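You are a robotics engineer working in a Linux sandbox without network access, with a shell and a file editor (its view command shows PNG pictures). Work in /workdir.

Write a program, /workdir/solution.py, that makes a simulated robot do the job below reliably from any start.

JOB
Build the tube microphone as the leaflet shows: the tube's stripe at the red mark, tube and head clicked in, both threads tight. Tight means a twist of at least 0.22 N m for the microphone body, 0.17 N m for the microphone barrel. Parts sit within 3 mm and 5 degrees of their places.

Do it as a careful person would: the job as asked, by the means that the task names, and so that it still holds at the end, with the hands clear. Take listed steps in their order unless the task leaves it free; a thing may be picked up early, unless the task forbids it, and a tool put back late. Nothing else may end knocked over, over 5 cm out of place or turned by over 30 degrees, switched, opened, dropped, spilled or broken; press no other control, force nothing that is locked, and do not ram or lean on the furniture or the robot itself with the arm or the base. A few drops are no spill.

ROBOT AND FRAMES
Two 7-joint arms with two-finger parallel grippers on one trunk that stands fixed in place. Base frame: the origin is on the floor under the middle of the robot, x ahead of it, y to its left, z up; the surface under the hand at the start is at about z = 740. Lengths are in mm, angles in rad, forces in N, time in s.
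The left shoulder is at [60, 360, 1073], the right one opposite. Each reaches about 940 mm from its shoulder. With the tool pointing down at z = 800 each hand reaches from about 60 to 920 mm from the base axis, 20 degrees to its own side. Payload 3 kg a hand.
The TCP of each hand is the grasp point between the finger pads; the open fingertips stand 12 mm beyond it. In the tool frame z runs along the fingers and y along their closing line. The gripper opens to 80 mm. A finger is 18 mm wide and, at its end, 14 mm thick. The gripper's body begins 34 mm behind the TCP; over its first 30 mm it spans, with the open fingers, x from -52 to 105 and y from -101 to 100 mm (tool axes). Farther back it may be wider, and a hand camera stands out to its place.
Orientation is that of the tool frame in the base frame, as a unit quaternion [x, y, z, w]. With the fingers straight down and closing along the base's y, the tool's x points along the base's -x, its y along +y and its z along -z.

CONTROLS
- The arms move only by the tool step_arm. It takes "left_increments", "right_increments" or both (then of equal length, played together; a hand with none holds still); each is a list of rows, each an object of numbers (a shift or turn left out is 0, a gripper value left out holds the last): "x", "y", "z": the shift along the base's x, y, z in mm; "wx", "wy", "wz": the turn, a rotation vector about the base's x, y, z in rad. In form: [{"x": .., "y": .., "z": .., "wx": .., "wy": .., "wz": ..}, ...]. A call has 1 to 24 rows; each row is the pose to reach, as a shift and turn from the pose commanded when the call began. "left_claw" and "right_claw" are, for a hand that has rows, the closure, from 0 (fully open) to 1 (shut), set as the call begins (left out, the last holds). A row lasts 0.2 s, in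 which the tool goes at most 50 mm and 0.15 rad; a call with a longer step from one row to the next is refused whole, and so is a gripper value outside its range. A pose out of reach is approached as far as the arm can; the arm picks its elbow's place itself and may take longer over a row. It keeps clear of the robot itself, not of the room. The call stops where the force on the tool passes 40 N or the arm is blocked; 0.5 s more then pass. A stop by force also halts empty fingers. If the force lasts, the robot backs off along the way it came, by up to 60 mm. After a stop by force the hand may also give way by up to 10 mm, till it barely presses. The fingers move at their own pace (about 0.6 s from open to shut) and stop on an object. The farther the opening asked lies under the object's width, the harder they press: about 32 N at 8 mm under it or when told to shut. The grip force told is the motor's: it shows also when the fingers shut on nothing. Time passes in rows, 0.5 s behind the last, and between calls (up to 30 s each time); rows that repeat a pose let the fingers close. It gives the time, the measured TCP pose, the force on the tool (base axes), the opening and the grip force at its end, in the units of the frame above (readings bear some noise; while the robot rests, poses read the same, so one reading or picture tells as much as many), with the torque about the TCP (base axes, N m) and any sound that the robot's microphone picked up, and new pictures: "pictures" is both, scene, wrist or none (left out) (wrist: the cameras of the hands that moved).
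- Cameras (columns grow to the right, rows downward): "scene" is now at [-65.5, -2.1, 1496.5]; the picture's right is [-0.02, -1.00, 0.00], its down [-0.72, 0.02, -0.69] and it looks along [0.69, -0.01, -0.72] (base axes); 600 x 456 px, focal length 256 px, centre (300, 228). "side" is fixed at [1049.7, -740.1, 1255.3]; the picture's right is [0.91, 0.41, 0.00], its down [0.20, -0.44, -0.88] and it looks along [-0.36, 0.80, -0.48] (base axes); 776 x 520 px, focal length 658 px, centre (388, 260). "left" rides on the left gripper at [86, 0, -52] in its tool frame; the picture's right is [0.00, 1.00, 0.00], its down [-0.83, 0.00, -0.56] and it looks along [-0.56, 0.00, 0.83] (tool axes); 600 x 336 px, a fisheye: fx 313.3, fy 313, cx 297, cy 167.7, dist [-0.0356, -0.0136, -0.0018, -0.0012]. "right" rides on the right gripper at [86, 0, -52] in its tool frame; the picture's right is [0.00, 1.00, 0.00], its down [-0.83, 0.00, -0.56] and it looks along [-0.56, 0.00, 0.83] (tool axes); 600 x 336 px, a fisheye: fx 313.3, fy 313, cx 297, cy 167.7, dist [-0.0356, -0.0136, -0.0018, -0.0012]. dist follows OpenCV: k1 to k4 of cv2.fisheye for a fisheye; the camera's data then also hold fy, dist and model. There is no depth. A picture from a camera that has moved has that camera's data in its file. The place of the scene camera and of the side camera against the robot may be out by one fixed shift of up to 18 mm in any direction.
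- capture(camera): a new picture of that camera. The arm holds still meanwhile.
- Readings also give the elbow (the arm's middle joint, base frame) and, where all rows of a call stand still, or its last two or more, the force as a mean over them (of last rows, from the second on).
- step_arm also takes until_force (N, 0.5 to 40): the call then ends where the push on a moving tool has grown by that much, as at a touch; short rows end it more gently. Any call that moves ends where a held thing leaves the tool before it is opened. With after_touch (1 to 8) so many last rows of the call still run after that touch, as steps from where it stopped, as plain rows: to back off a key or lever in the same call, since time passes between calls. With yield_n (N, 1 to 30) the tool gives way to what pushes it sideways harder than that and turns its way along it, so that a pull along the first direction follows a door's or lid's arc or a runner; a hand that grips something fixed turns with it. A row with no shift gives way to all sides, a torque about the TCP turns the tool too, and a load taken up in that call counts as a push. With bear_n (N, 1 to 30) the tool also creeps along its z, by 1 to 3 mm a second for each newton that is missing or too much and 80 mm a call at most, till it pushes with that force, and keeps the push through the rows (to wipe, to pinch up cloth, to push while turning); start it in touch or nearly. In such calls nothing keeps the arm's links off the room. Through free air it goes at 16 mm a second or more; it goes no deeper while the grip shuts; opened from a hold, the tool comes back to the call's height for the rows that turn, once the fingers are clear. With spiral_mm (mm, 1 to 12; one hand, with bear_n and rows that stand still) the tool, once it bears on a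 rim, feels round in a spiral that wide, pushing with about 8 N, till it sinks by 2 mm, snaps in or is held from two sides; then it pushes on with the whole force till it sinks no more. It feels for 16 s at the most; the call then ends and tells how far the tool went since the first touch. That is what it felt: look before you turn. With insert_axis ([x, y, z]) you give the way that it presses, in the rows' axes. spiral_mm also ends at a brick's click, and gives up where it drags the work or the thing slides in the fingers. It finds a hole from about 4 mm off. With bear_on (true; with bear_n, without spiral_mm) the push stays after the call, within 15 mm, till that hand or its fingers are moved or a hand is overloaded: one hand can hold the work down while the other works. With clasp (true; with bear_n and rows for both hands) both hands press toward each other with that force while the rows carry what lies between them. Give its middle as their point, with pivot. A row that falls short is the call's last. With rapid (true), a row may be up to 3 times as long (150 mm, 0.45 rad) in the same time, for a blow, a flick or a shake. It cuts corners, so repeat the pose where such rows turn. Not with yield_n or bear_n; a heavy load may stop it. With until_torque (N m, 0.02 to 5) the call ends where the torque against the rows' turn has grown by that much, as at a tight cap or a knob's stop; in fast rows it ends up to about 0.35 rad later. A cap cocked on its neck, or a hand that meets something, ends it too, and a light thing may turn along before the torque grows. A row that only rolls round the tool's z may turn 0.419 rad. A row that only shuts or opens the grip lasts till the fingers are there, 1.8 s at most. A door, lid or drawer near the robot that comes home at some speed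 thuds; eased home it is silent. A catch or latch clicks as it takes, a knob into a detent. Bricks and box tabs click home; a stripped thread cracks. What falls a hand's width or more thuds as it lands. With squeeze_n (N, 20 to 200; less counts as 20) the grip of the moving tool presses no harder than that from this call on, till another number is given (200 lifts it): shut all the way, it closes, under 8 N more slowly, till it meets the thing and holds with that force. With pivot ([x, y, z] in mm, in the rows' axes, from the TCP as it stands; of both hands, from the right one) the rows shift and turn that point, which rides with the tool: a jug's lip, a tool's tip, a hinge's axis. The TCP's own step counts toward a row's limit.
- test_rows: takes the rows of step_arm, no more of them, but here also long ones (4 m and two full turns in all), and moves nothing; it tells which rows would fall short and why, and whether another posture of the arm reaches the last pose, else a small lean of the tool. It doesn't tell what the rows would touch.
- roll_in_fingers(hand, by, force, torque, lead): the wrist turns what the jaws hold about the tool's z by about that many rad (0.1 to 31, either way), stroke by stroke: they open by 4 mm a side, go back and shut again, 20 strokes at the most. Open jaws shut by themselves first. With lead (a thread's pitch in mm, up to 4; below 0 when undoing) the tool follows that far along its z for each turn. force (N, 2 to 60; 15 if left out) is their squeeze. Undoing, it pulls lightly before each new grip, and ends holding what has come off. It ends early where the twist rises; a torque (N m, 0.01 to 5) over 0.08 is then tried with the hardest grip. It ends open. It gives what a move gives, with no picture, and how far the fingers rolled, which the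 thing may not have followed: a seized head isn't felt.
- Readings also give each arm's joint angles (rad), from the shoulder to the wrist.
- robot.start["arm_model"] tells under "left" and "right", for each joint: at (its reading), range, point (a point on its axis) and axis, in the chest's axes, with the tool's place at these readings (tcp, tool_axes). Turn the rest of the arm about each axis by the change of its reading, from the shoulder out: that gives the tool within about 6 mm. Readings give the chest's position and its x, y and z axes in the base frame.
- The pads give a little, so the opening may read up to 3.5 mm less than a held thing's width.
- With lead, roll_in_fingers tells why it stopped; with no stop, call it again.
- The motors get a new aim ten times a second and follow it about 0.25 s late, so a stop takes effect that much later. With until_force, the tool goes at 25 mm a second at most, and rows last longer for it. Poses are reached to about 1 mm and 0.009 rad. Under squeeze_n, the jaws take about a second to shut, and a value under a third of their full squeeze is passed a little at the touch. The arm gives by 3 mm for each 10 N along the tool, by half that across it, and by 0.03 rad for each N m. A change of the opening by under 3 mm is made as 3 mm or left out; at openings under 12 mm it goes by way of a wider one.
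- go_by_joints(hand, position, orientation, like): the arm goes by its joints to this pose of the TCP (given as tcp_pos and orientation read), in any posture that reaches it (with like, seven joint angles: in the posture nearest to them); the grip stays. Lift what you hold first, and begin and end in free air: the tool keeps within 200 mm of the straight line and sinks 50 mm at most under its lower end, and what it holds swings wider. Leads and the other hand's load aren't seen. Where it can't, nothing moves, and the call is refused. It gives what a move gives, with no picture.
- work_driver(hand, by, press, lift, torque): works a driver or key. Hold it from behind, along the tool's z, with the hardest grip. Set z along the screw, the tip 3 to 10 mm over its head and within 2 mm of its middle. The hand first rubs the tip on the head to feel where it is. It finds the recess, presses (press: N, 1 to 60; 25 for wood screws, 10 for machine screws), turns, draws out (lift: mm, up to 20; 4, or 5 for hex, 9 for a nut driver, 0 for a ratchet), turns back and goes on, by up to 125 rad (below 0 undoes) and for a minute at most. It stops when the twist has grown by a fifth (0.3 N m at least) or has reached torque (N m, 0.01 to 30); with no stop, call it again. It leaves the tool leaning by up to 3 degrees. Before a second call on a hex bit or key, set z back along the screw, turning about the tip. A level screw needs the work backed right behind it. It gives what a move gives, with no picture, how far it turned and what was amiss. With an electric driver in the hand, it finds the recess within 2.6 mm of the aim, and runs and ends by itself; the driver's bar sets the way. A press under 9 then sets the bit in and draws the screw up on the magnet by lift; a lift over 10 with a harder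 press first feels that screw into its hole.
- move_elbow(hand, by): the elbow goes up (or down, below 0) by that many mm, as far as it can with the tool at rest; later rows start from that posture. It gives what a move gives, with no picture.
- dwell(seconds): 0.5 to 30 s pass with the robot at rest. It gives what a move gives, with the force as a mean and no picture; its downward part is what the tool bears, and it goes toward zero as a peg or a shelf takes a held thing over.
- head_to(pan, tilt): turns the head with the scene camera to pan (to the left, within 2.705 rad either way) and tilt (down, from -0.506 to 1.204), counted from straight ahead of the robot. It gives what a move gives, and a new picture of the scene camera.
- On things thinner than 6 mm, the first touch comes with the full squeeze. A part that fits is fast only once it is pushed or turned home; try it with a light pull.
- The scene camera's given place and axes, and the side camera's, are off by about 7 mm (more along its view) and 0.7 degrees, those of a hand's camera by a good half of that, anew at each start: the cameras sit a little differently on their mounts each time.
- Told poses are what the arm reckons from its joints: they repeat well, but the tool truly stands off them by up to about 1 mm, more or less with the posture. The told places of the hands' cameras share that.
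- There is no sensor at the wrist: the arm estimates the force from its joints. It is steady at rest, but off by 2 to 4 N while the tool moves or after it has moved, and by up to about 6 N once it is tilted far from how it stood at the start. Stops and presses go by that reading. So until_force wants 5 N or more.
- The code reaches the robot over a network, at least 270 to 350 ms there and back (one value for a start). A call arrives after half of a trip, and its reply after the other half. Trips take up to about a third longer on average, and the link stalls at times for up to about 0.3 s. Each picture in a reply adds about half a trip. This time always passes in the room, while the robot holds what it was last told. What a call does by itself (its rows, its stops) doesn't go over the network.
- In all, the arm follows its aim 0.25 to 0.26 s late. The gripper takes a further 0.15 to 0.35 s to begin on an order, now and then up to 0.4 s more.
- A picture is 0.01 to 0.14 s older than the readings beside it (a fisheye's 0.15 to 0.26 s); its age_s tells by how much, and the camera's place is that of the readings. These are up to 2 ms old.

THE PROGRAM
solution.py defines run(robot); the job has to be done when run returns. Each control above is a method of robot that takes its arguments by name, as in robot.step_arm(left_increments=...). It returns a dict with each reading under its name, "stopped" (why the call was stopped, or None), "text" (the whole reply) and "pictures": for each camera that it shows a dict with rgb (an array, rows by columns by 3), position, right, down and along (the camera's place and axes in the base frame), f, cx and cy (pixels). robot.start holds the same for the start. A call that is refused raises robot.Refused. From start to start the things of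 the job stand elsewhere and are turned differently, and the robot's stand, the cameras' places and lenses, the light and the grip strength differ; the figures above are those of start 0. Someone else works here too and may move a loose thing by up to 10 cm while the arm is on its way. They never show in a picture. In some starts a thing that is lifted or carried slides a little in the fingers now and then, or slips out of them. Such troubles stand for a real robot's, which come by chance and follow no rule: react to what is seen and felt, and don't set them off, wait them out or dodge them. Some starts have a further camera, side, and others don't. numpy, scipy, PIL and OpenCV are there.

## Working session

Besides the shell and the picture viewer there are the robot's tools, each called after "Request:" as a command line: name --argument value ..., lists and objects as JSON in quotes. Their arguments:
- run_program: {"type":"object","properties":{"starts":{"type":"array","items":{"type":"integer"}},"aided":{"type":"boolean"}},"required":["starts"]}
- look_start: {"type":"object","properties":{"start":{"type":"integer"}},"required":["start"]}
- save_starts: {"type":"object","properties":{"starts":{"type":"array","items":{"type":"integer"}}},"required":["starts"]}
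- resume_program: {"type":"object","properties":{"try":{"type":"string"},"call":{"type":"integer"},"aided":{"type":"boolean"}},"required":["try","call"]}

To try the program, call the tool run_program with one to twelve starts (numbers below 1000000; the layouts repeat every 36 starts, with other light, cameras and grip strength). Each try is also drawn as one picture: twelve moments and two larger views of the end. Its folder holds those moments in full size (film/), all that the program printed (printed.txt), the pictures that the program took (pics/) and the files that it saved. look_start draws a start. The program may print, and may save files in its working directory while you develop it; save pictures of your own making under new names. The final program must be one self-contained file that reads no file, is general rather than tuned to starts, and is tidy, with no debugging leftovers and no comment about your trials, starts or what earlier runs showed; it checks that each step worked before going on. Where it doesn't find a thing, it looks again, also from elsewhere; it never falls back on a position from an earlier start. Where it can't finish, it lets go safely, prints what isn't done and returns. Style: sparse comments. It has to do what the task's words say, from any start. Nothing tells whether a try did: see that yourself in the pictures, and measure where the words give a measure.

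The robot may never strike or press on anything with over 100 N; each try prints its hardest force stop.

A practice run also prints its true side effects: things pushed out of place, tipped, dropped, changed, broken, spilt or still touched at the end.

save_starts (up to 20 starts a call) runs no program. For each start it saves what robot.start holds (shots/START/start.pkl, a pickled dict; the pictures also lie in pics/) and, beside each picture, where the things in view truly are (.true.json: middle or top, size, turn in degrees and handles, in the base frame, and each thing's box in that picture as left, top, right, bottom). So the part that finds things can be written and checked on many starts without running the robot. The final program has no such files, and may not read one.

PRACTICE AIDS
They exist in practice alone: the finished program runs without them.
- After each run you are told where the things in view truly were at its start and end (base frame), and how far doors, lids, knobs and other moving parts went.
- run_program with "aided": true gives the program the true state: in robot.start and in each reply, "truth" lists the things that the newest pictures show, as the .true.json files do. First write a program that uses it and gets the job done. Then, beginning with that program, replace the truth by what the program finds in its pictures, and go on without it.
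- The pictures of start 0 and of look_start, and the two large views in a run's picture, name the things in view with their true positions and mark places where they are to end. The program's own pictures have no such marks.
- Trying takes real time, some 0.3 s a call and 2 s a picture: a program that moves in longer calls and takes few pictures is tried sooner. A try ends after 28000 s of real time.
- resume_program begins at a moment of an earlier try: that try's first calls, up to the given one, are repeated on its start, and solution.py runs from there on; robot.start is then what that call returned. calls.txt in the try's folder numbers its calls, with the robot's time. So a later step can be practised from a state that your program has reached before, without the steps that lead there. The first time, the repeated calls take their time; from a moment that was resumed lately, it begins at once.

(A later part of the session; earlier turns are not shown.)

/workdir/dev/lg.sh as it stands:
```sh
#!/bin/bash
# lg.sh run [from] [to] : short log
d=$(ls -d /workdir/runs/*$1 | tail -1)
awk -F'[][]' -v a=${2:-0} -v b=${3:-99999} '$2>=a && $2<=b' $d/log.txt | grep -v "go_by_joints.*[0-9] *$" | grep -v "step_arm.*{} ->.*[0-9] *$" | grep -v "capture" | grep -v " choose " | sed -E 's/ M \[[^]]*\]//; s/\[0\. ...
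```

Request:
run_program --starts '[312,313,314,315,316,317,318,319,320,321,322,339]' --aided true

```text
start 312: the program ran to its end; ended at 1311 s after 579 calls; force stops 0; side effects: none; picture: runs/055_start312/film.png
truly, at the start (base frame, mm): microphone foot middle [792.0, -191.0, 762.0], turned 19.0 degrees; shock washer middle [825.0, -337.0, 747.0], turned -93.0 degrees; tube damper ring middle [845.0, -63.0, 746.0], turned -17.0 degrees; pop shield middle [640.0, 282.0, 852.0], turned 90.0 degrees; microphone body middle [618.0, -91.0, 764.0], turned -171.0 degrees; microphone tube middle [626.0, 43.0, 756.0], turned -70.0 degrees; microphone barrel middle [608.0, -335.0, 766.0], turned -39.0 degrees; capsule head middle [805.0, 47.0, 765.0], turned -112.0 degrees; leaflet middle [405.0, -92.0, 873.0], turned 91.0 degrees; drum head middle [490.0, -705.0, 809.0], turned -90.0 degrees
truly, at the end (base frame, mm): microphone foot middle [712.0, 18.0, 762.0], turned 87.0 degrees; shock washer middle [711.0, -11.0, 766.0], turned -85.0 degrees; tube damper ring middle [710.0, -12.0, 844.0], turned -44.0 degrees; pop shield middle [715.0, 70.0, 871.0], turned 87.0 degrees; microphone body middle [710.0, -12.0, 797.0], turned -150.0 degrees; microphone tube middle [710.0, -12.0, 843.0], turned -150.0 degrees; microphone barrel middle [710.0, -12.0, 851.0], turned -89.0 degrees; capsule head middle [711.0, -12.0, 928.0], turned 75.0 degrees; drum head middle [490.0, -705.0, 809.0], turned -90.0 degrees
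[346] Trouble with the ring: the ring doesn't sit in its place.
[387] Trouble with the ring: the ring doesn't sit in its place.
[577] The microphone is built.
[577] calls 577 real 2033

start 313: the program ran to its end; ended at 958 s after 435 calls; force stops 0; side effects: none; picture: runs/055_start313/film.png
truly, at the start (base frame, mm): microphone foot middle [492.0, 45.0, 762.0], turned -94.0 degrees; shock washer middle [771.0, 12.0, 747.0], turned -133.0 degrees; tube damper ring middle [725.0, -124.0, 746.0], turned -177.0 degrees; pop shield middle [760.0, -432.0, 852.0], turned -90.0 degrees; microphone body middle [650.0, 113.0, 764.0], turned -174.0 degrees; microphone tube middle [686.0, -250.0, 756.0], turned 146.0 degrees; microphone barrel middle [685.0, -34.0, 766.0], turned -88.0 degrees; capsule head middle [897.0, -312.0, 760.0], turned 160.0 degrees
truly, at the end (base frame, mm): microphone foot middle [492.0, 44.0, 762.0], turned -94.0 degrees; shock washer middle [493.0, 75.0, 766.0], turned 163.0 degrees; tube damper ring middle [494.0, 74.0, 844.0], turned -153.0 degrees; pop shield middle [488.0, -7.0, 871.0], turned -93.0 degrees; microphone body middle [494.0, 74.0, 797.0], turned 83.0 degrees; microphone tube middle [494.0, 74.0, 843.0], turned 82.0 degrees; microphone barrel middle [494.0, 74.0, 851.0], turned -82.0 degrees; capsule head middle [494.0, 74.0, 928.0], turned -170.0 degrees
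[67] Trouble with the body: the body has slipped out of the fingers.
[248] Trouble with the ring: the ring doesn't sit in its place.
[435] The microphone is built.
[435] calls 435 real 1339

start 314: the program ran to its end; ended at 908 s after 399 calls; force stops 0; side effects: none; picture: runs/055_start314/film.png
truly, at the start (base frame, mm): microphone foot middle [769.0, 127.0, 762.0], turned 130.0 degrees; shock washer middle [587.0, 22.0, 747.0], turned -63.0 degrees; tube damper ring middle [576.0, 169.0, 746.0], turned -105.0 degrees; pop shield middle [590.0, 482.0, 852.0], turned 90.0 degrees; microphone body middle [663.0, -23.0, 764.0], turned -16.0 degrees; microphone tube middle [559.0, 249.0, 756.0], turned -152.0 degrees; microphone barrel middle [856.0, -88.0, 766.0], turned 15.0 degrees; capsule head middle [759.0, 441.0, 765.0], turned -25.0 degrees; leaflet middle [380.0, 106.0, 873.0], turned 86.0 degrees; drum head middle [440.0, -505.0, 809.0], turned -90.0 degrees
truly, at the end (base frame, mm): microphone foot middle [666.0, 124.0, 762.0], turned 61.0 degrees; shock washer middle [652.0, 97.0, 766.0], turned -48.0 degrees; tube damper ring middle [651.0, 98.0, 844.0], turned -126.0 degrees; pop shield middle [692.0, 169.0, 871.0], turned 61.0 degrees; microphone body middle [652.0, 98.0, 797.0], turned -51.0 degrees; microphone tube middle [652.0, 98.0, 843.0], turned -51.0 degrees; microphone barrel middle [652.0, 98.0, 851.0], turned 54.0 degrees; capsule head middle [652.0, 98.0, 928.0], turned 1.0 degrees; drum head middle [440.0, -505.0, 809.0], turned -90.0 degrees; drum shell middle [495.0, -790.0, 790.0], turned -90.0 degrees
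[399] The microphone is built.
[399] calls 399 real 1382

start 315: the program ran to its end; ended at 950 s after 415 calls; force stops 0; side effects: none; picture: runs/055_start315/film.png
truly, at the start (base frame, mm): microphone foot middle [419.0, 81.0, 762.0], turned -84.0 degrees; shock washer middle [674.0, 376.0, 747.0], turned -25.0 degrees; tube damper ring middle [542.0, -282.0, 746.0], turned 171.0 degrees; pop shield middle [660.0, -332.0, 852.0], turned -90.0 degrees; microphone body middle [444.0, 296.0, 764.0], turned -56.0 degrees; microphone tube middle [547.0, -174.0, 756.0], turned -63.0 degrees; microphone barrel middle [648.0, -62.0, 766.0], turned -163.0 degrees; capsule head middle [427.0, -175.0, 765.0], turned 13.0 degrees; leaflet middle [879.0, 74.0, 873.0], turned -90.0 degrees
truly, at the end (base frame, mm): microphone foot middle [418.0, 82.0, 762.0], turned -84.0 degrees; shock washer middle [414.0, 112.0, 766.0], turned -65.0 degrees; tube damper ring middle [414.0, 111.0, 844.0], turned 67.0 degrees; pop shield middle [424.0, 30.0, 871.0], turned -83.0 degrees; microphone body middle [414.0, 111.0, 797.0], turned 120.0 degrees; microphone tube middle [414.0, 111.0, 843.0], turned 120.0 degrees; microphone barrel middle [414.0, 111.0, 851.0], turned -89.0 degrees; capsule head middle [415.0, 111.0, 928.0], turned -30.0 degrees
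[211] Trouble with the ring: the fingers didn't get hold of the ring.
[415] The microphone is built.
[415] calls 415 real 1474

start 316: the program ran to its end; ended at 827 s after 368 calls; force stops 1, the hardest at 41 N; side effects: none; picture: runs/055_start316/film.png
truly, at the start (base frame, mm): microphone foot middle [642.0, -67.0, 762.0], turned 154.0 degrees; shock washer middle [833.0, 46.0, 747.0], turned -33.0 degrees; tube damper ring middle [534.0, 89.0, 746.0], turned -27.0 degrees; pop shield middle [590.0, 332.0, 852.0], turned 90.0 degrees; microphone body middle [580.0, -371.0, 764.0], turned -143.0 degrees; microphone tube middle [586.0, 92.0, 756.0], turned 52.0 degrees; microphone barrel middle [812.0, -112.0, 766.0], turned -63.0 degrees; capsule head middle [745.0, 232.0, 765.0], turned -89.0 degrees; leaflet middle [378.0, -72.0, 873.0], turned 88.0 degrees; drum head middle [440.0, -655.0, 809.0], turned -90.0 degrees
truly, at the end (base frame, mm): microphone foot middle [640.0, -71.0, 762.0], turned 151.0 degrees; shock washer middle [665.0, -85.0, 766.0], turned -46.0 degrees; tube damper ring middle [666.0, -85.0, 844.0], turned -110.0 degrees; pop shield middle [594.0, -45.0, 871.0], turned 151.0 degrees; microphone body middle [666.0, -85.0, 797.0], turned 84.0 degrees; microphone tube middle [666.0, -85.0, 843.0], turned 85.0 degrees; microphone barrel middle [666.0, -85.0, 851.0], turned -66.0 degrees; capsule head middle [666.0, -84.0, 928.0], turned 76.0 degrees; drum head middle [440.0, -655.0, 809.0], turned -90.0 degrees
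[203] Trouble with the ring: the ring doesn't sit in its place.
[368] The microphone is built.
[368] calls 368 real 1218

start 317: the program ran to its end; ended at 980 s after 443 calls; force stops 1, the hardest at 40 N; side effects: none; picture: runs/055_start317/film.png
truly, at the start (base frame, mm): microphone foot middle [688.0, -104.0, 762.0], turned 179.0 degrees; shock washer middle [511.0, 27.0, 747.0], turned 118.0 degrees; tube damper ring middle [451.0, -100.0, 746.0], turned -68.0 degrees; pop shield middle [660.0, -432.0, 852.0], turned -90.0 degrees; microphone body middle [544.0, -57.0, 764.0], turned 4.0 degrees; microphone tube middle [429.0, -237.0, 756.0], turned 69.0 degrees; microphone barrel middle [641.0, 119.0, 766.0], turned 49.0 degrees; capsule head middle [505.0, -472.0, 765.0], turned 75.0 degrees; drum head middle [810.0, 555.0, 809.0], turned 90.0 degrees
truly, at the end (base frame, mm): microphone foot middle [671.0, -31.0, 762.0], turned -154.0 degrees; shock washer middle [698.0, -18.0, 766.0], turned 114.0 degrees; tube damper ring middle [698.0, -18.0, 844.0], turned -147.0 degrees; pop shield middle [624.0, -54.0, 871.0], turned 26.0 degrees; microphone body middle [698.0, -18.0, 797.0], turned -78.0 degrees; microphone tube middle [698.0, -18.0, 843.0], turned -77.0 degrees; microphone barrel middle [698.0, -18.0, 851.0], turned 57.0 degrees; capsule head middle [698.0, -18.0, 928.0], turned 12.0 degrees
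[65] Trouble with the foot: stopped in row 3 (right hand): the force on the tool passed its limit at 40 N (the readings are from after the stop); the commanded pose is now the measured one.
[443] The microphone is built.
[443] calls 443 real 1426

start 318: the program ran to its end; ended at 1202 s after 581 calls; force stops 1, the hardest at 40 N; side effects: none; picture: runs/055_start318/film.png
truly, at the start (base frame, mm): microphone foot middle [742.0, 53.0, 762.0], turned -28.0 degrees; shock washer middle [728.0, -249.0, 747.0], turned 13.0 degrees; tube damper ring middle [600.0, 81.0, 746.0], turned 12.0 degrees; pop shield middle [590.0, 382.0, 852.0], turned 90.0 degrees; microphone body middle [533.0, 94.0, 764.0], turned 5.0 degrees; microphone tube middle [537.0, 262.0, 758.0], turned -153.0 degrees; microphone barrel middle [654.0, -139.0, 766.0], turned -48.0 degrees; capsule head middle [502.0, 358.0, 765.0], turned 93.0 degrees; leaflet middle [363.0, 67.0, 873.0], turned 92.0 degrees
truly, at the end (base frame, mm): microphone foot middle [716.0, 26.0, 762.0], turned -78.0 degrees; shock washer middle [709.0, 55.0, 766.0], turned 56.0 degrees; tube damper ring middle [710.0, 55.0, 844.0], turned 23.0 degrees; pop shield middle [727.0, -25.0, 871.0], turned 103.0 degrees; microphone body middle [710.0, 55.0, 797.0], turned 36.0 degrees; microphone tube middle [710.0, 55.0, 843.0], turned 37.0 degrees; microphone barrel middle [710.0, 55.0, 851.0], turned -69.0 degrees; capsule head middle [710.0, 55.0, 928.0], turned -38.0 degrees; drum head middle [440.0, -605.0, 809.0], turned -90.0 degrees
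[73] Trouble with the foot: the foot isn't where it was.
[581] The microphone is built.
[581] calls 581 real 1656

start 319: the program ran to its end; ended at 890 s after 385 calls; force stops 1, the hardest at 41 N; side effects: none; picture: runs/055_start319/film.png
truly, at the start (base frame, mm): microphone foot middle [572.0, 37.0, 762.0], turned -87.0 degrees; shock washer middle [733.0, -64.0, 747.0], turned 120.0 degrees; tube damper ring middle [730.0, 276.0, 746.0], turned 52.0 degrees; pop shield middle [590.0, 432.0, 852.0], turned 90.0 degrees; microphone body middle [731.0, 119.0, 764.0], turned 159.0 degrees; microphone tube middle [600.0, 203.0, 756.0], turned 61.0 degrees; microphone barrel middle [696.0, -321.0, 766.0], turned -93.0 degrees; capsule head middle [505.0, 242.0, 765.0], turned -149.0 degrees; leaflet middle [364.0, 38.0, 873.0], turned 93.0 degrees
truly, at the end (base frame, mm): microphone foot middle [572.0, 38.0, 762.0], turned -87.0 degrees; shock washer middle [570.0, 67.0, 766.0], turned 139.0 degrees; tube damper ring middle [571.0, 68.0, 844.0], turned 39.0 degrees; pop shield middle [574.0, -14.0, 871.0], turned 92.0 degrees; microphone body middle [571.0, 68.0, 797.0], turned -132.0 degrees; microphone tube middle [571.0, 68.0, 843.0], turned -133.0 degrees; microphone barrel middle [571.0, 68.0, 851.0], turned -88.0 degrees; capsule head middle [572.0, 69.0, 928.0], turned -79.0 degrees; drum head middle [440.0, -555.0, 809.0], turned -90.0 degrees
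[385] The microphone is built.
[385] calls 385 real 1319

start 320: the program ran to its end; ended at 1026 s after 466 calls; force stops 0; side effects: none; picture: runs/055_start320/film.png
truly, at the start (base frame, mm): microphone foot middle [822.0, 116.0, 762.0], turned -20.0 degrees; shock washer middle [623.0, 52.0, 747.0], turned -152.0 degrees; tube damper ring middle [738.0, 233.0, 746.0], turned -93.0 degrees; pop shield middle [590.0, 332.0, 852.0], turned 90.0 degrees; microphone body middle [827.0, -134.0, 764.0], turned 40.0 degrees; microphone tube middle [435.0, 218.0, 756.0], turned 53.0 degrees; microphone barrel middle [733.0, -393.0, 766.0], turned 68.0 degrees; capsule head middle [641.0, 269.0, 765.0], turned 125.0 degrees; leaflet middle [434.0, -62.0, 873.0], turned 76.0 degrees
truly, at the end (base frame, mm): microphone foot middle [733.0, 70.0, 762.0], turned -105.0 degrees; shock washer middle [740.0, 99.0, 766.0], turned 178.0 degrees; tube damper ring middle [741.0, 99.0, 844.0], turned -137.0 degrees; pop shield middle [719.0, 20.0, 871.0], turned 75.0 degrees; microphone body middle [741.0, 99.0, 797.0], turned -178.0 degrees; microphone tube middle [741.0, 99.0, 843.0], turned -178.0 degrees; microphone barrel middle [741.0, 99.0, 851.0], turned -73.0 degrees; capsule head middle [741.0, 99.0, 928.0], turned -13.0 degrees; drum head middle [440.0, -655.0, 809.0], turned -90.0 degrees
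[465] The microphone is built.
[465] calls 465 real 1473

start 321: the program ran to its end; ended at 790 s after 357 calls; force stops 2, the hardest at 41 N; side effects: none; picture: runs/055_start321/film.png
truly, at the start (base frame, mm): microphone foot middle [590.0, 37.0, 762.0], turned 172.0 degrees; shock washer middle [754.0, 9.0, 747.0], turned -47.0 degrees; tube damper ring middle [703.0, 198.0, 746.0], turned -163.0 degrees; pop shield middle [590.0, 482.0, 852.0], turned 90.0 degrees; microphone body middle [805.0, 121.0, 764.0], turned 43.0 degrees; microphone tube middle [642.0, 166.0, 756.0], turned -33.0 degrees; microphone barrel middle [612.0, -174.0, 766.0], turned 9.0 degrees; capsule head middle [652.0, 421.0, 765.0], turned -135.0 degrees; leaflet middle [374.0, 167.0, 873.0], turned 93.0 degrees; drum head middle [440.0, -505.0, 809.0], turned -90.0 degrees
truly, at the end (base frame, mm): microphone foot middle [590.0, 37.0, 762.0], turned 172.0 degrees; shock washer middle [619.0, 33.0, 766.0], turned -70.0 degrees; tube damper ring middle [619.0, 32.0, 844.0], turned 155.0 degrees; pop shield middle [538.0, 44.0, 871.0], turned -8.0 degrees; microphone body middle [619.0, 33.0, 797.0], turned 141.0 degrees; microphone tube middle [619.0, 33.0, 843.0], turned 140.0 degrees; microphone barrel middle [619.0, 33.0, 851.0], turned -84.0 degrees; capsule head middle [620.0, 33.0, 928.0], turned -9.0 degrees; drum head middle [440.0, -505.0, 809.0], turned -90.0 degrees; drum shell middle [495.0, -790.0, 790.0], turned -90.0 degrees
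[357] The microphone is built.
[357] calls 357 real 1240

start 322: the program ran to its end; ended at 880 s after 374 calls; force stops 2, the hardest at 56 N; side effects: tm damper is still touched; picture: runs/055_start322/film.png
truly, at the start (base frame, mm): microphone foot middle [692.0, -119.0, 762.0], turned -18.0 degrees; shock washer middle [533.0, -235.0, 747.0], turned 26.0 degrees; tube damper ring middle [584.0, 9.0, 746.0], turned 122.0 degrees; pop shield middle [710.0, -482.0, 852.0], turned -90.0 degrees; microphone body middle [431.0, -165.0, 764.0], turned -33.0 degrees; microphone tube middle [743.0, -324.0, 756.0], turned -177.0 degrees; microphone barrel middle [582.0, 129.0, 766.0], turned 67.0 degrees; capsule head middle [594.0, -351.0, 770.0], turned -112.0 degrees
truly, at the end (base frame, mm): microphone foot middle [691.0, -119.0, 762.0], turned -18.0 degrees; shock washer middle [400.0, -518.0, 1124.0], turned -103.0 degrees; tube damper ring middle [584.0, 9.0, 746.0], turned 122.0 degrees; pop shield middle [710.0, -482.0, 852.0], turned -90.0 degrees; microphone body middle [431.0, -165.0, 764.0], turned -33.0 degrees; microphone tube middle [743.0, -324.0, 756.0], turned -177.0 degrees; microphone barrel middle [582.0, 129.0, 766.0], turned 67.0 degrees; capsule head middle [594.0, -351.0, 770.0], turned -112.0 degrees; leaflet middle [541.0, 790.0, 873.0], turned 90.0 degrees
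[51] Trouble with the washer: the washer doesn't sit in its place.
[111] Trouble with the washer: no hand can take the washer.
[141] Trouble with the washer: no hand can take the washer.
[179] Trouble with the washer: the fingers didn't get hold of the foot.
[233] Trouble with the washer: no hand can take the washer.
[261] Trouble with the washer: no hand can take the washer.
[317] Trouble with the washer: no hand can take the washer.
[370] Trouble with the washer: no hand can take the washer.
[370] Stopped: the washer couldn't be put in place.
[373] Not fitted: washer, body, tube, ring, barrel, head, shield.
[373] calls 373 real 1535

start 339: the program ran to its end; ended at 1426 s after 649 calls; force stops 1, the hardest at 40 N; side effects: none; picture: runs/055_start339/film.png
truly, at the start (base frame, mm): microphone foot middle [836.0, 240.0, 762.0], turned -99.0 degrees; shock washer middle [854.0, -20.0, 747.0], turned -85.0 degrees; tube damper ring middle [658.0, 171.0, 746.0], turned 71.0 degrees; pop shield middle [590.0, 382.0, 852.0], turned 90.0 degrees; microphone body middle [665.0, -224.0, 764.0], turned -9.0 degrees; microphone tube middle [501.0, 313.0, 756.0], turned -90.0 degrees; microphone barrel middle [664.0, -59.0, 766.0], turned 149.0 degrees; capsule head middle [575.0, 431.0, 765.0], turned -3.0 degrees; leaflet middle [361.0, 30.0, 873.0], turned 90.0 degrees
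truly, at the end (base frame, mm): microphone foot middle [695.0, 76.0, 762.0], turned 32.0 degrees; shock washer middle [670.0, 60.0, 766.0], turned -145.0 degrees; tube damper ring middle [644.0, -33.0, 746.0], turned 45.0 degrees; pop shield middle [590.0, 382.0, 852.0], turned 90.0 degrees; microphone body middle [665.0, -224.0, 764.0], turned -9.0 degrees; microphone tube middle [501.0, 313.0, 756.0], turned -90.0 degrees; microphone barrel middle [651.0, -83.0, 766.0], turned -118.0 degrees; capsule head middle [575.0, 431.0, 765.0], turned -3.0 degrees; drum head middle [440.0, -605.0, 809.0], turned -90.0 degrees
[109] Trouble with the foot: stopped in row 3 (left hand): the force on the tool passed its limit at 40 N (the readings are from after the stop); the commanded pose is now the measured one.
[142] Trouble with the washer: the washer isn't where it was.
[195] Trouble with the washer: the foot isn't where it was.
[232] Trouble with the washer: the foot isn't where it was.
[256] Trouble with the washer: the foot isn't where it was.
[290] Trouble with the body: the body isn't where it was.
[336] Trouble with the body: the body isn't where it was.
[375] Trouble with the body: the body isn't where it was.
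[461] Trouble with the body: the body isn't where it was.
[511] Trouble with the body: the body isn't where it was.
[554] Trouble with the body: the body isn't where it was.
[602] Trouble with the body: the body isn't where it was.
[646] Trouble with the body: the body isn't where it was.
[646] Stopped: the body couldn't be put in place.
[649] Not fitted: body, tube, ring, barrel, head, shield.
[649] calls 649 real 1648
```

```bash
cd /workdir/dev; awk -F'[][]' '$2>=30 && $2<=56' ../runs/055_start322/log.txt | sed -E 's/ M \[[^]]*\]//; s/ +/ /g' | cut -c1-300; python3 sv.py r055_start322 c3 s1 33 42 46 51 53
```

```text
[30] t85 step_arm right [ 1.36 0.57 -0.23 -0. 0. -0. ] {} -> [ 534.3 -233.2 832.7] F [-1.4 -0.1 0. ] w 59.1 0.1 
[31] t86 step_arm right [ -0. -0. -40. 0. 0. 0.] {} -> [ 534.3 -233.5 793.4] F [-1.1 -0.4 1.7] w 59.1 0.0 
[32] t86 capture right {} -> [ 534.3 -233.5 793.4] F [-1.1 -0.4 1.7] w 59.1 0.0 
[32] best washer q 0.30 [ 533.63 -233.74 740. ] hd 0 tilt 0
[32] best washer q 0.13 [ 572.34 -235.01 761.5 ] hd 123 tilt 90
[32] spot washer True [ 533.63 -233.74 740. ] hd 0 tilt 0
[33] t92 step_arm right [-0.69 -0.54 -0.1 0.01 -0. 0. ] {} -> [ 533.4 -234.5 793.2] F [-0.7 0.4 1.4] w 59.1 0.1 
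[34] t93 step_arm right [0. 0. 0. 0. 0. 0.] {} -> [ 533.4 -234.3 793.3] F [-0.5 0.4 1.5] w 59.1 0.0 
[35] t94 step_arm right [ -0. -0. -15. 0. 0. 0.] {} -> [ 534.2 -234.3 778. ] F [-0.7 0.4 0.8] w 59.1 0.0 
[36] t96 step_arm right [ -0. -0. -25. 0. 0. 0.] {'until_force': 12} -> [ 533.6 -234.4 752.3] F [ 0.2 -0.6 2.9] w 59.1 0.3 
[37] t98 step_arm right [0. 0. 0. 0. 0. 0.] {'right_claw': 0.61} -> [ 533.5 -234.4 752.4] F [ 0.1 -0.3 2.7] w 41.3 36.8 
[38] t100 step_arm right [ 0. 0. 25. 0. 0. 0.] {} -> [ 533.7 -234.6 778.1] F [-1.1 0.1 -1.1] w 41.3 37.1 
[39] t101 go_by_joints right {} -> [ 533.9 -233.7 828. ] F [-0.4 -0.1 -0.4] w 41.3 36.7 
[40] t103 go_by_joints right {} -> [ 663.7 -109.9 826.9] F [-0.5 -0.7 -0.1] w 41.3 37.2 
[41] t103 capture right {} -> [ 663.7 -109.9 826.9] F [-0.5 -0.7 -0.1] w 41.3 37.2 
[41] fit washer check_load 0.62 at [ 663.15 -109.76 815.05] moved [-0.67 0.02 -0.57] [-0. 0. 0.]
[41] check_load right washer at [ 0.65 0.19 12.43] z [-0. -0. -1.] TRUE washer [663.0, -110.0, 822.0] yaw 38.0 tilt 0 z [814.0, 829.0]
[41] fit group <lambda> 0.67 at [ 692.43 -118.47 740.47] moved [-0.34 0.32 0.47] [-0. 0. -0.03]
[41] sight_work [ 692.43 -118.47 740.47] hd -18 tilt 0 TRUE foot [692.0, -119.0, 762.0] yaw -18.0 tilt 0 z [740.0, 785.0]
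[42] t106 step_arm right [ 0.52 0.48 -18.58 -0. 0. 0. ] {} -> [ 664.8 -109.4 808.4] F [-1.8 0.2 0.6] w 41.3 37.2 
[43] t106 capture right {} -> [ 664.8 -109.4 808.4] F [-1.8 0.2 0.6] w 41.3 37.2 
[43] fit washer check_load 0.65 at [ 664.2 -109.49 796.18] moved [-0.06 0.04 0.04] [-0. 0. -0.]
[43] check_load right washer at [ 0.7 0.24 12.47] z [-0. -0. -1.] TRUE washer [664.0, -110.0, 803.0] yaw 38.0 tilt 0 z [796.0, 810.0]
[43] fit group <lambda> 0.65 at [ 692.37 -118.58 740.58] moved [-0.03 -0.13 0.58] [-0. 0. 0.01]
[43] sight_work [ 692.37 -118.58 740.58] hd -18 tilt 0 TRUE foot [692.0, -119.0, 762.0] yaw -18.0 tilt 0 z [740.0, 785.0]
[44] t108 step_arm right [-0.6 0.08 -6.6 -0. 0. -0. ] {} -> [ 663.8 -109.1 802.1] F [-0.6 0.1 1.4] w 41.3 37.4 
[45] t108 capture right {} -> [ 663.8 -109.1 802.1] F [-0.6 0.1 1.4] w 41.3 37.4 
[45] fit washer check_load 0.65 at [ 663.35 -108.99 789.76] moved [ 0.37 -0.01 -0.23] [-0. 0. 0.]
[45] check_load right washer at [ 0.34 0.13 12.23] z [-0. -0. -1.] TRUE washer [663.0, -109.0, 796.0] yaw 38.0 tilt 0 z [789.0, 803.0]
[45] fit group <lambda> 0.63 at [ 692.48 -118.66 740.57] moved [ 0.13 -0.04 0.57] [-0. -0. -0.05]
[45] sight_work [ 692.48 -118.66 740.57] hd -18 tilt 0 TRUE foot [692.0, -119.0, 762.0] yaw -18.0 tilt 0 z [740.0, 785.0]
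[46] t110 step_arm right [ 0.37 -0.47 -0.18 -0. 0. -0.01] {} -> [ 664.1 -109.6 801.7] F [-1.5 -0.2 0.2] w 41.3 36.4 
[47] t113 step_arm right [ 0. 0. -32. 0. 0. 0.] {'until_force': 7} -> [ 663.7 -109.5 771.8] F [ 0.2 -0.8 -0.4] w 40.9 37.2 stopped in row 11 (right hand): the force on the tool changed by as much as was asked; 
[47] height right washer -0.1
[47] height right washer -0.1
[47] height right washer -0.1
[47] height right washer -0.1
[48] t114 step_arm right [ 0. 0. -8. 0. 0. 0.] {'until_force': 10} -> [ 663.3 -109.1 773.4] F [-0.6 -0.5 -0.2] w 40.9 37.0 stopped in row 1 (right hand): the force on the tool passed its limit at 56 N (the readings are from after the stop); 
[49] t115 step_arm right [0. 0. 0. 0. 0. 0.] {'right_claw': 0.28} -> [ 664. -110.1 771.8] F [-0.6 -1.3 1.6] w 57.0 0.0 stopped in row 1 (right hand): the force on the tool passed its limit at 40 N (the readings are from after the stop); 
[50] t116 step_arm right [ 0.03 0.38 60. 0. 0. 0. ] {} -> [ 663.5 -109.6 831.5] F [-0.4 0.1 -0.2] w 42.7 7.2 
[51] t116 capture right {} -> [ 663.5 -109.6 831.5] F [-0.4 0.1 -0.2] w 42.7 7.2 
[51] fit group <lambda> 0.63 at [ 691.95 -118.27 740.23] moved [-0.62 0.21 0.23] [-0. 0. 0.13]
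[51] sight_work [ 691.95 -118.27 740.23] hd -18 tilt 0 TRUE foot [691.0, -119.0, 762.0] yaw -18.0 tilt 0 z [740.0, 785.0]
[51] fit washer <genexpr> 0.19 at [ 663.2 -109.28 759.18] moved [ 0.04 -0.13 -0.05] [0. 0. 0.]
[51] fit washer <genexpr> 0.18 at [ 662.86 -109.37 763.86] moved [-0.3 -0.23 0.63] [ 0.03 -0.01 0. ]
[51] stands_at washer inf TRUE washer [663.0, -109.0, 826.0] yaw 37.0 tilt 0 z [819.0, 833.0]
[51] PRINT Trouble with the washer: the washer doesn't sit in its place.
[52] t119 step_arm right [ 0.12 0.35 50. 0. 0. 0. ] {} -> [ 663.6 -108.5 881.6] F [-0.2 -0.5 -1.1] w 42.7 7.1 
[53] t121 go_by_joints right {} -> [ 662.7 -109.1 842.2] F [0.2 0.2 0. ] w 42.7 7.1 
[54] t121 capture right {} -> [ 662.7 -109.1 842.2] F [0.2 0.2 0. ] w 42.7 7.1 
[54] fit group <lambda> 0.80 at [ 691.39 -117.97 740.05] moved [-0.63 0.12 0.05] [ 0. -0. -0.11]
[54] sight_work [ 691.39 -117.97 740.05] hd -18 tilt 0 TRUE foot [691.0, -119.0, 762.0] yaw -18.0 tilt 0 z [740.0, 785.0]
[54] fit washer <genexpr> 0.15 at [ 662.82 -108.93 758.79] moved [ 0.21 -0.15 -0.26] [ 0.03 0.02 -0. ]
[54] fit washer <genexpr> 0.19 at [ 662.79 -108.82 762.69] moved [ 0.18 -0.04 -0.36] [ 0.03 0.03 -0. ]
[54] stands_at washer inf TRUE washer [662.0, -109.0, 837.0] yaw 10.0 tilt 0 z [829.0, 844.0]
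[55] t124 go_by_joints right {} -> [ 600.6 -364.9 1060.5] F [-0.7 -0.4 0. ] w 42.7 7.0 
[56] t127 go_by_joints right {} -> [ 400.2 -519.6 1130.4] F [-1.1 0.3 -0.2] w 42.7 7.5 Traceback (most recent call last):
  File "/workdir/dev/sv.py", line 30, in <module>
    else: ims.append(show(V[int(a)],box,s,fits)); lab.append(a)
                          ~^^^^^^^^
KeyError: 33
```

```bash
cd /workdir/dev; W=210 ./lg.sh 055_start339 0 400 | grep -v " fit " | grep -v "left_claw\|right_claw" | head -150
```

```text
[24] best leaflet q 0.37 [362.74 29.02 740. ] hd 90 tilt 0
[24] best rack q 0.49 [590.31 318.81 740. ] hd 90 tilt 0
[24] best foot q 0.59 [836.58 239.71 740. ] hd -99 tilt 0
[24] best ring q 0.47 [659.06 170.95 740. ] hd 0 tilt 0
[24] best barrel q 0.51 [620.07 -33.88 764.72] hd -31 tilt 90
[24] best body q 0.42 [ 666.42 -222.94 740. ] hd 0 tilt 0
[24] best tube q 0.43 [521.77 311.35 758.17] hd 177 tilt 96
[24] best head q 0.39 [563.67 431.54 764.77] hd 174 tilt 90
[24] best washer q 0.65 [855.69 -20.65 740. ] hd 0 tilt 0
[30] spot tube True [523.11 311.87 758.19] hd 179 tilt 96
[30] CHECKPOINT foot
[30] foot_course [836.58 239.71 740. ] hd -99 tilt 0 -> [(5, 12, '[700.76 153.46 740. ] hd -16 tilt 0'), (5, 5, '[701.85 81.36 740. ] hd 18 tilt 0')]
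[35] sight_work [835.98 238.9 739.83] hd -99 tilt 0 TRUE foot [836.0, 240.0, 762.0] yaw -99.0 tilt 0 z [740.0, 785.0]
[38] sight_work [836.01 238.4 740.11] hd -99 tilt 0 TRUE foot [836.0, 240.0, 762.0] yaw -99.0 tilt 0 z [740.0, 785.0]
[42] t133 step_arm left [ 0. 0. -25. 0. 0. 0.] {'until_force': 12} -> [840.3 268.7 772.9] F [-0.3 0.1 0.9] w 26.2 0.0 
[59] sight_work [697.74 157.91 739.97] hd -8 tilt 0 TRUE foot [696.0, 158.0, 762.0] yaw -8.0 tilt 0 z [740.0, 785.0]
[61] sight_work [697.96 157.81 739.9 ] hd -8 tilt 0 TRUE foot [696.0, 158.0, 762.0] yaw -8.0 tilt 0 z [740.0, 785.0]
[64] sight_work [697.99 157.78 740.14] hd -8 tilt 0 TRUE foot [696.0, 158.0, 762.0] yaw -8.0 tilt 0 z [740.0, 785.0]
[68] t171 step_arm left [ 0. -0. -25. 0. 0. 0.] {'until_force': 12} -> [668.6 162.5 772.5] F [-1.2 0.8 1.5] w 25.4 0.1 
[73] sight_work [698.13 157.87 739.94] hd -8 tilt 0 TRUE foot [696.0, 158.0, 762.0] yaw -8.0 tilt 0 z [740.0, 785.0]
[73] foot_course [698.13 157.87 739.94] hd -8 tilt 0 -> [(2, 1, '[680.32 160.47 739.94] hd -8 tilt 0'), (5, 6, '[698.63 76.49 739.94] hd 33 tilt 0')]
[76] sight_work [695.79 157.53 739.99] hd -8 tilt 0 TRUE foot [696.0, 158.0, 762.0] yaw -8.0 tilt 0 z [740.0, 785.0]
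[79] sight_work [695.61 157.12 740.28] hd -8 tilt 0 TRUE foot [696.0, 158.0, 762.0] yaw -8.0 tilt 0 z [740.0, 785.0]
[83] t198 step_arm left [ -0. 0. -25. 0. 0. 0.] {'until_force': 12} -> [747.7 149.9 773.9] F [-1.2 0.1 1.4] w 33.6 0.0 
[89] sight_work [679.69 160.06 740.08] hd -8 tilt 0 TRUE foot [680.0, 161.0, 762.0] yaw -8.0 tilt 0 z [740.0, 785.0]
[92] sight_work [681.58 160.44 739.87] hd -8 tilt 0 TRUE foot [680.0, 161.0, 762.0] yaw -8.0 tilt 0 z [740.0, 785.0]
[95] sight_work [682.26 160.46 740.31] hd -8 tilt 0 TRUE foot [680.0, 161.0, 762.0] yaw -8.0 tilt 0 z [740.0, 785.0]
[99] t221 step_arm left [ 0. -0. -25. 0. 0. 0.] {'until_force': 12} -> [652.1 165.4 773.1] F [-0.5 1. 1.2] w 25.9 0.1 
[107] t233 step_arm left [ 9.01 -15.88 0. -0. 0. 0.12] {} -> [672.8 62.3 772. ] F [-1.8 0.5 -0.7] w 9.6 37.4 stopped in row 3 (left hand): the force on the tool passed its limit at 40 N (the readings are from a
[109] PRINT Trouble with the foot: stopped in row 3 (left hand): the force on the tool passed its limit at 40 N (the readings are from after the stop); the commanded pose is now the measured one.
[135] best ring q 0.35 [645.78 -32.35 740. ] hd 0 tilt 0
[135] best barrel q 0.54 [605.83 -59.24 765.66] hd -28 tilt 90
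[135] foot_course [695.56 75.74 735.89] hd 32 tilt 0 -> []
[135] DONE foot True TRUE foot [695.0, 76.0, 762.0] yaw 32.0 tilt 0 z [740.0, 785.0]
[135] CHECKPOINT washer
[139] spot washer True [854.08 -20.37 740. ] hd -0 tilt 0
[142] best washer q 0.11 [857.18 -29.33 761.48] hd 146 tilt 90
[142] best washer q 0.13 [851.57 -28.95 761.46] hd -49 tilt 90
[142] spot washer False [854.08 -20.37 740. ] hd -0 tilt 0
[142] PRINT Trouble with the washer: the washer isn't where it was.
[172] best ring q 0.47 [645.03 -33.78 740. ] hd 0 tilt 0
[172] best tube q 0.42 [522.39 311.5 757.62] hd -180 tilt 96
[172] best washer q 0.62 [ 800.39 -101.95 740. ] hd -0 tilt 0
[178] spot tube True [523.06 311.97 757.44] hd 178 tilt 96
[183] best washer q 0.35 [ 800.3 -102.41 740. ] hd -0 tilt 0
[183] spot washer True [ 800.24 -102.32 740. ] hd -0 tilt 0
[186] best washer q 0.31 [ 800.33 -102.52 740. ] hd -0 tilt 0
[186] spot washer True [ 800.35 -102.51 740. ] hd -0 tilt 0
[190] t431 step_arm right [ -0. -0. -25. 0. 0. 0.] {'until_force': 12} -> [ 801.6 -104.6 757.7] F [ 1.1 -1.1 2.7] w 59.0 0.1 
[195] check_load right washer at [ 1.39 -2.34 17.48] z [-0. -0. -1.] TRUE washer [667.0, 60.0, 811.0] yaw -39.0 tilt 1 z [804.0, 819.0]
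[195] PRINT Trouble with the washer: the foot isn't where it was.
[208] foot_course [695.81 75.47 735.89] hd 32 tilt 0 -> []
[209] check_load right washer at [ 1.91 -3.34 18.23] z [ 0. -0. -1.] TRUE washer [401.0, -516.0, 1119.0] yaw -138.0 tilt 0 z [1111.0, 1126.0]
[214] t484 step_arm right [ -1.32 -2.13 -64.19 -0. -0. -0. ] {'until_force': 6} -> [ 529.3 -305.6 758.9] F [-0.1 -1.5 1.8] w 40.3 34.6 
[216] put_down right 
[219] spot washer True [ 529.2 -302.98 740. ] hd -15 tilt 0
[222] best washer q 0.32 [ 529.38 -303.09 740. ] hd -0 tilt 0
[222] best washer q 0.21 [ 542.64 -318.65 761.73] hd 129 tilt 90
[222] spot washer True [ 529.43 -303. 740. ] hd -15 tilt 0
[226] t503 step_arm right [ 0. -0. -25. 0. 0. 0.] {'until_force': 12} -> [ 532.7 -304.3 757.3] F [-1.6 -1.4 3.2] w 59.5 0.1 
[232] check_load right washer at [ 3.24 -0.84 16.64] z [-0. 0. -1.] TRUE washer [666.0, 59.0, 813.0] yaw -70.0 tilt 0 z [806.0, 820.0]
[232] PRINT Trouble with the washer: the foot isn't where it was.
[249] foot_course [695.59 75.5 735.89] hd 32 tilt 0 -> []
[256] check_load right washer at [ 4.56 -1.2 17.59] z [ 0. -0. -1.] TRUE washer [671.0, 60.0, 816.0] yaw 170.0 tilt 0 z [809.0, 823.0]
[256] PRINT Trouble with the washer: the foot isn't where it was.
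[269] foot_course [695.57 75.28 735.89] hd 32 tilt 0 -> []
[274] check_load right washer at [ 4.47 -1.16 17.59] z [ 0. -0. -1.] TRUE washer [671.0, 58.0, 817.0] yaw -145.0 tilt 0 z [810.0, 824.0]
[274] sight_work [691.5 76.98 739.69] hd 32 tilt 0 TRUE foot [695.0, 76.0, 762.0] yaw 32.0 tilt 0 z [740.0, 785.0]
[276] check_load right washer at [ 4.1 -1.11 17.37] z [-0. -0. -1.] TRUE washer [667.0, 58.0, 808.0] yaw -145.0 tilt 0 z [801.0, 815.0]
[276] sight_work [691.09 76.62 739.78] hd 32 tilt 0 TRUE foot [695.0, 76.0, 762.0] yaw 32.0 tilt 0 z [740.0, 785.0]
[278] check_load right washer at [ 4.01 -1.15 17.31] z [-0. 0. -1.] TRUE washer [666.0, 58.0, 800.0] yaw -145.0 tilt 0 z [793.0, 808.0]
[278] sight_work [690.47 76.35 739.89] hd 32 tilt 0 TRUE foot [695.0, 76.0, 762.0] yaw 32.0 tilt 0 z [740.0, 785.0]
[280] t622 step_arm right [ 0. 0. -32. 0. 0. 0.] {'until_force': 7} -> [667. 53.6 802.3] F [3. 0.1 1.6] w 41.3 35.9 stopped in row 5 (right hand): felt; 
[280] height right washer 21.7
[281] t624 step_arm right [ -0.59 0.13 -23.66 0. -0.01 -0. ] {'until_force': 10} -> [666.9 53.6 802.3] F [ 0.6 -0.6 1.2] w 41.3 36.2 stopped in row 5 (right hand): felt; 
[281] height right washer 21.7
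[282] t625 step_arm right [ -0.49 0.13 -23.66 0. -0.01 -0. ] {'until_force': 10} -> [666.7 53.6 802.2] F [ 0.3 -1.2 1.3] w 41.3 35.9 stopped in row 5 (right hand): felt; 
[282] height right washer 21.6
[283] t634 step_arm right {'bear_n': 10, 'spiral_mm': 3, 'insert_axis': [0, 0, -1]} -> [670.7 55.9 775.7] F [ 0.6 -0.5 3.2] w 41.0 35.4 the right tool went since the first touch: [3.7, 2.4, -26.4] stopped in ro
[283] height right washer -4.9
[284] t636 step_arm right [ 0. 0. -8. 0. 0. 0.] {'until_force': 10} -> [670.7 56.2 775.7] F [1. 0. 3.1] w 41.0 35.7 stopped in row 4 (right hand): felt; 
[287] sight_work [693.15 74.06 739.88] hd 32 tilt 0 TRUE foot [695.0, 76.0, 762.0] yaw 32.0 tilt 0 z [740.0, 785.0]
[287] stands_at washer 1.2 TRUE washer [670.0, 60.0, 766.0] yaw -145.0 tilt 0 z [759.0, 773.0]
[287] DONE washer True TRUE washer [670.0, 60.0, 766.0] yaw -145.0 tilt 0 z [759.0, 773.0]
[287] CHECKPOINT body
[290] best body q 0.25 [ 664.97 -223.01 740. ] hd -9 tilt 0
[290] best body q 0.26 [ 664.94 -222.92 740. ] hd -4 tilt 0
[290] spot body False [ 665.04 -224.54 740. ] hd -6 tilt 0
[290] PRINT Trouble with the body: the body isn't where it was.
[321] best ring q 0.44 [644.81 -33.92 740. ] hd 0 tilt 0
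[328] spot tube True [523.1 312.14 757.2 ] hd 178 tilt 96
[333] best body q 0.29 [ 664.31 -223.64 740. ] hd -8 tilt 0
[333] best body q 0.29 [ 664.35 -223.52 740. ] hd -4 tilt 0
[333] spot body True [ 664.36 -223.56 740. ] hd -9 tilt 0
[336] best body q 0.24 [ 664.13 -223.94 740. ] hd -1 tilt 0
[336] best body q 0.23 [ 664.22 -223.84 740. ] hd 1 tilt 0
[336] spot body False [ 664.36 -223.56 740. ] hd -9 tilt 0
[336] PRINT Trouble with the body: the body isn't where it was.
[361] best ring q 0.45 [645.29 -33.73 740. ] hd 0 tilt 0
[367] best tube q 0.47 [523.42 311.8 758.02] hd 179 tilt 96
[367] spot tube True [523.45 312.41 756.96] hd 178 tilt 96
[372] best body q 0.30 [ 664.29 -223.87 740. ] hd -7 tilt 0
[372] best body q 0.30 [ 664.26 -223.69 740. ] hd -7 tilt 0
[372] spot body True [ 664.3 -223.97 740. ] hd -9 tilt 0
[375] best body q 0.20 [ 664.59 -224.07 740. ] hd 0 tilt 0
[375] best body q 0.20 [ 664.57 -224.15 740. ] hd 1 tilt 0
[375] spot body False [ 664.3 -223.97 740. ] hd -9 tilt 0
[375] PRINT Trouble with the body: the body isn't where it was.
```

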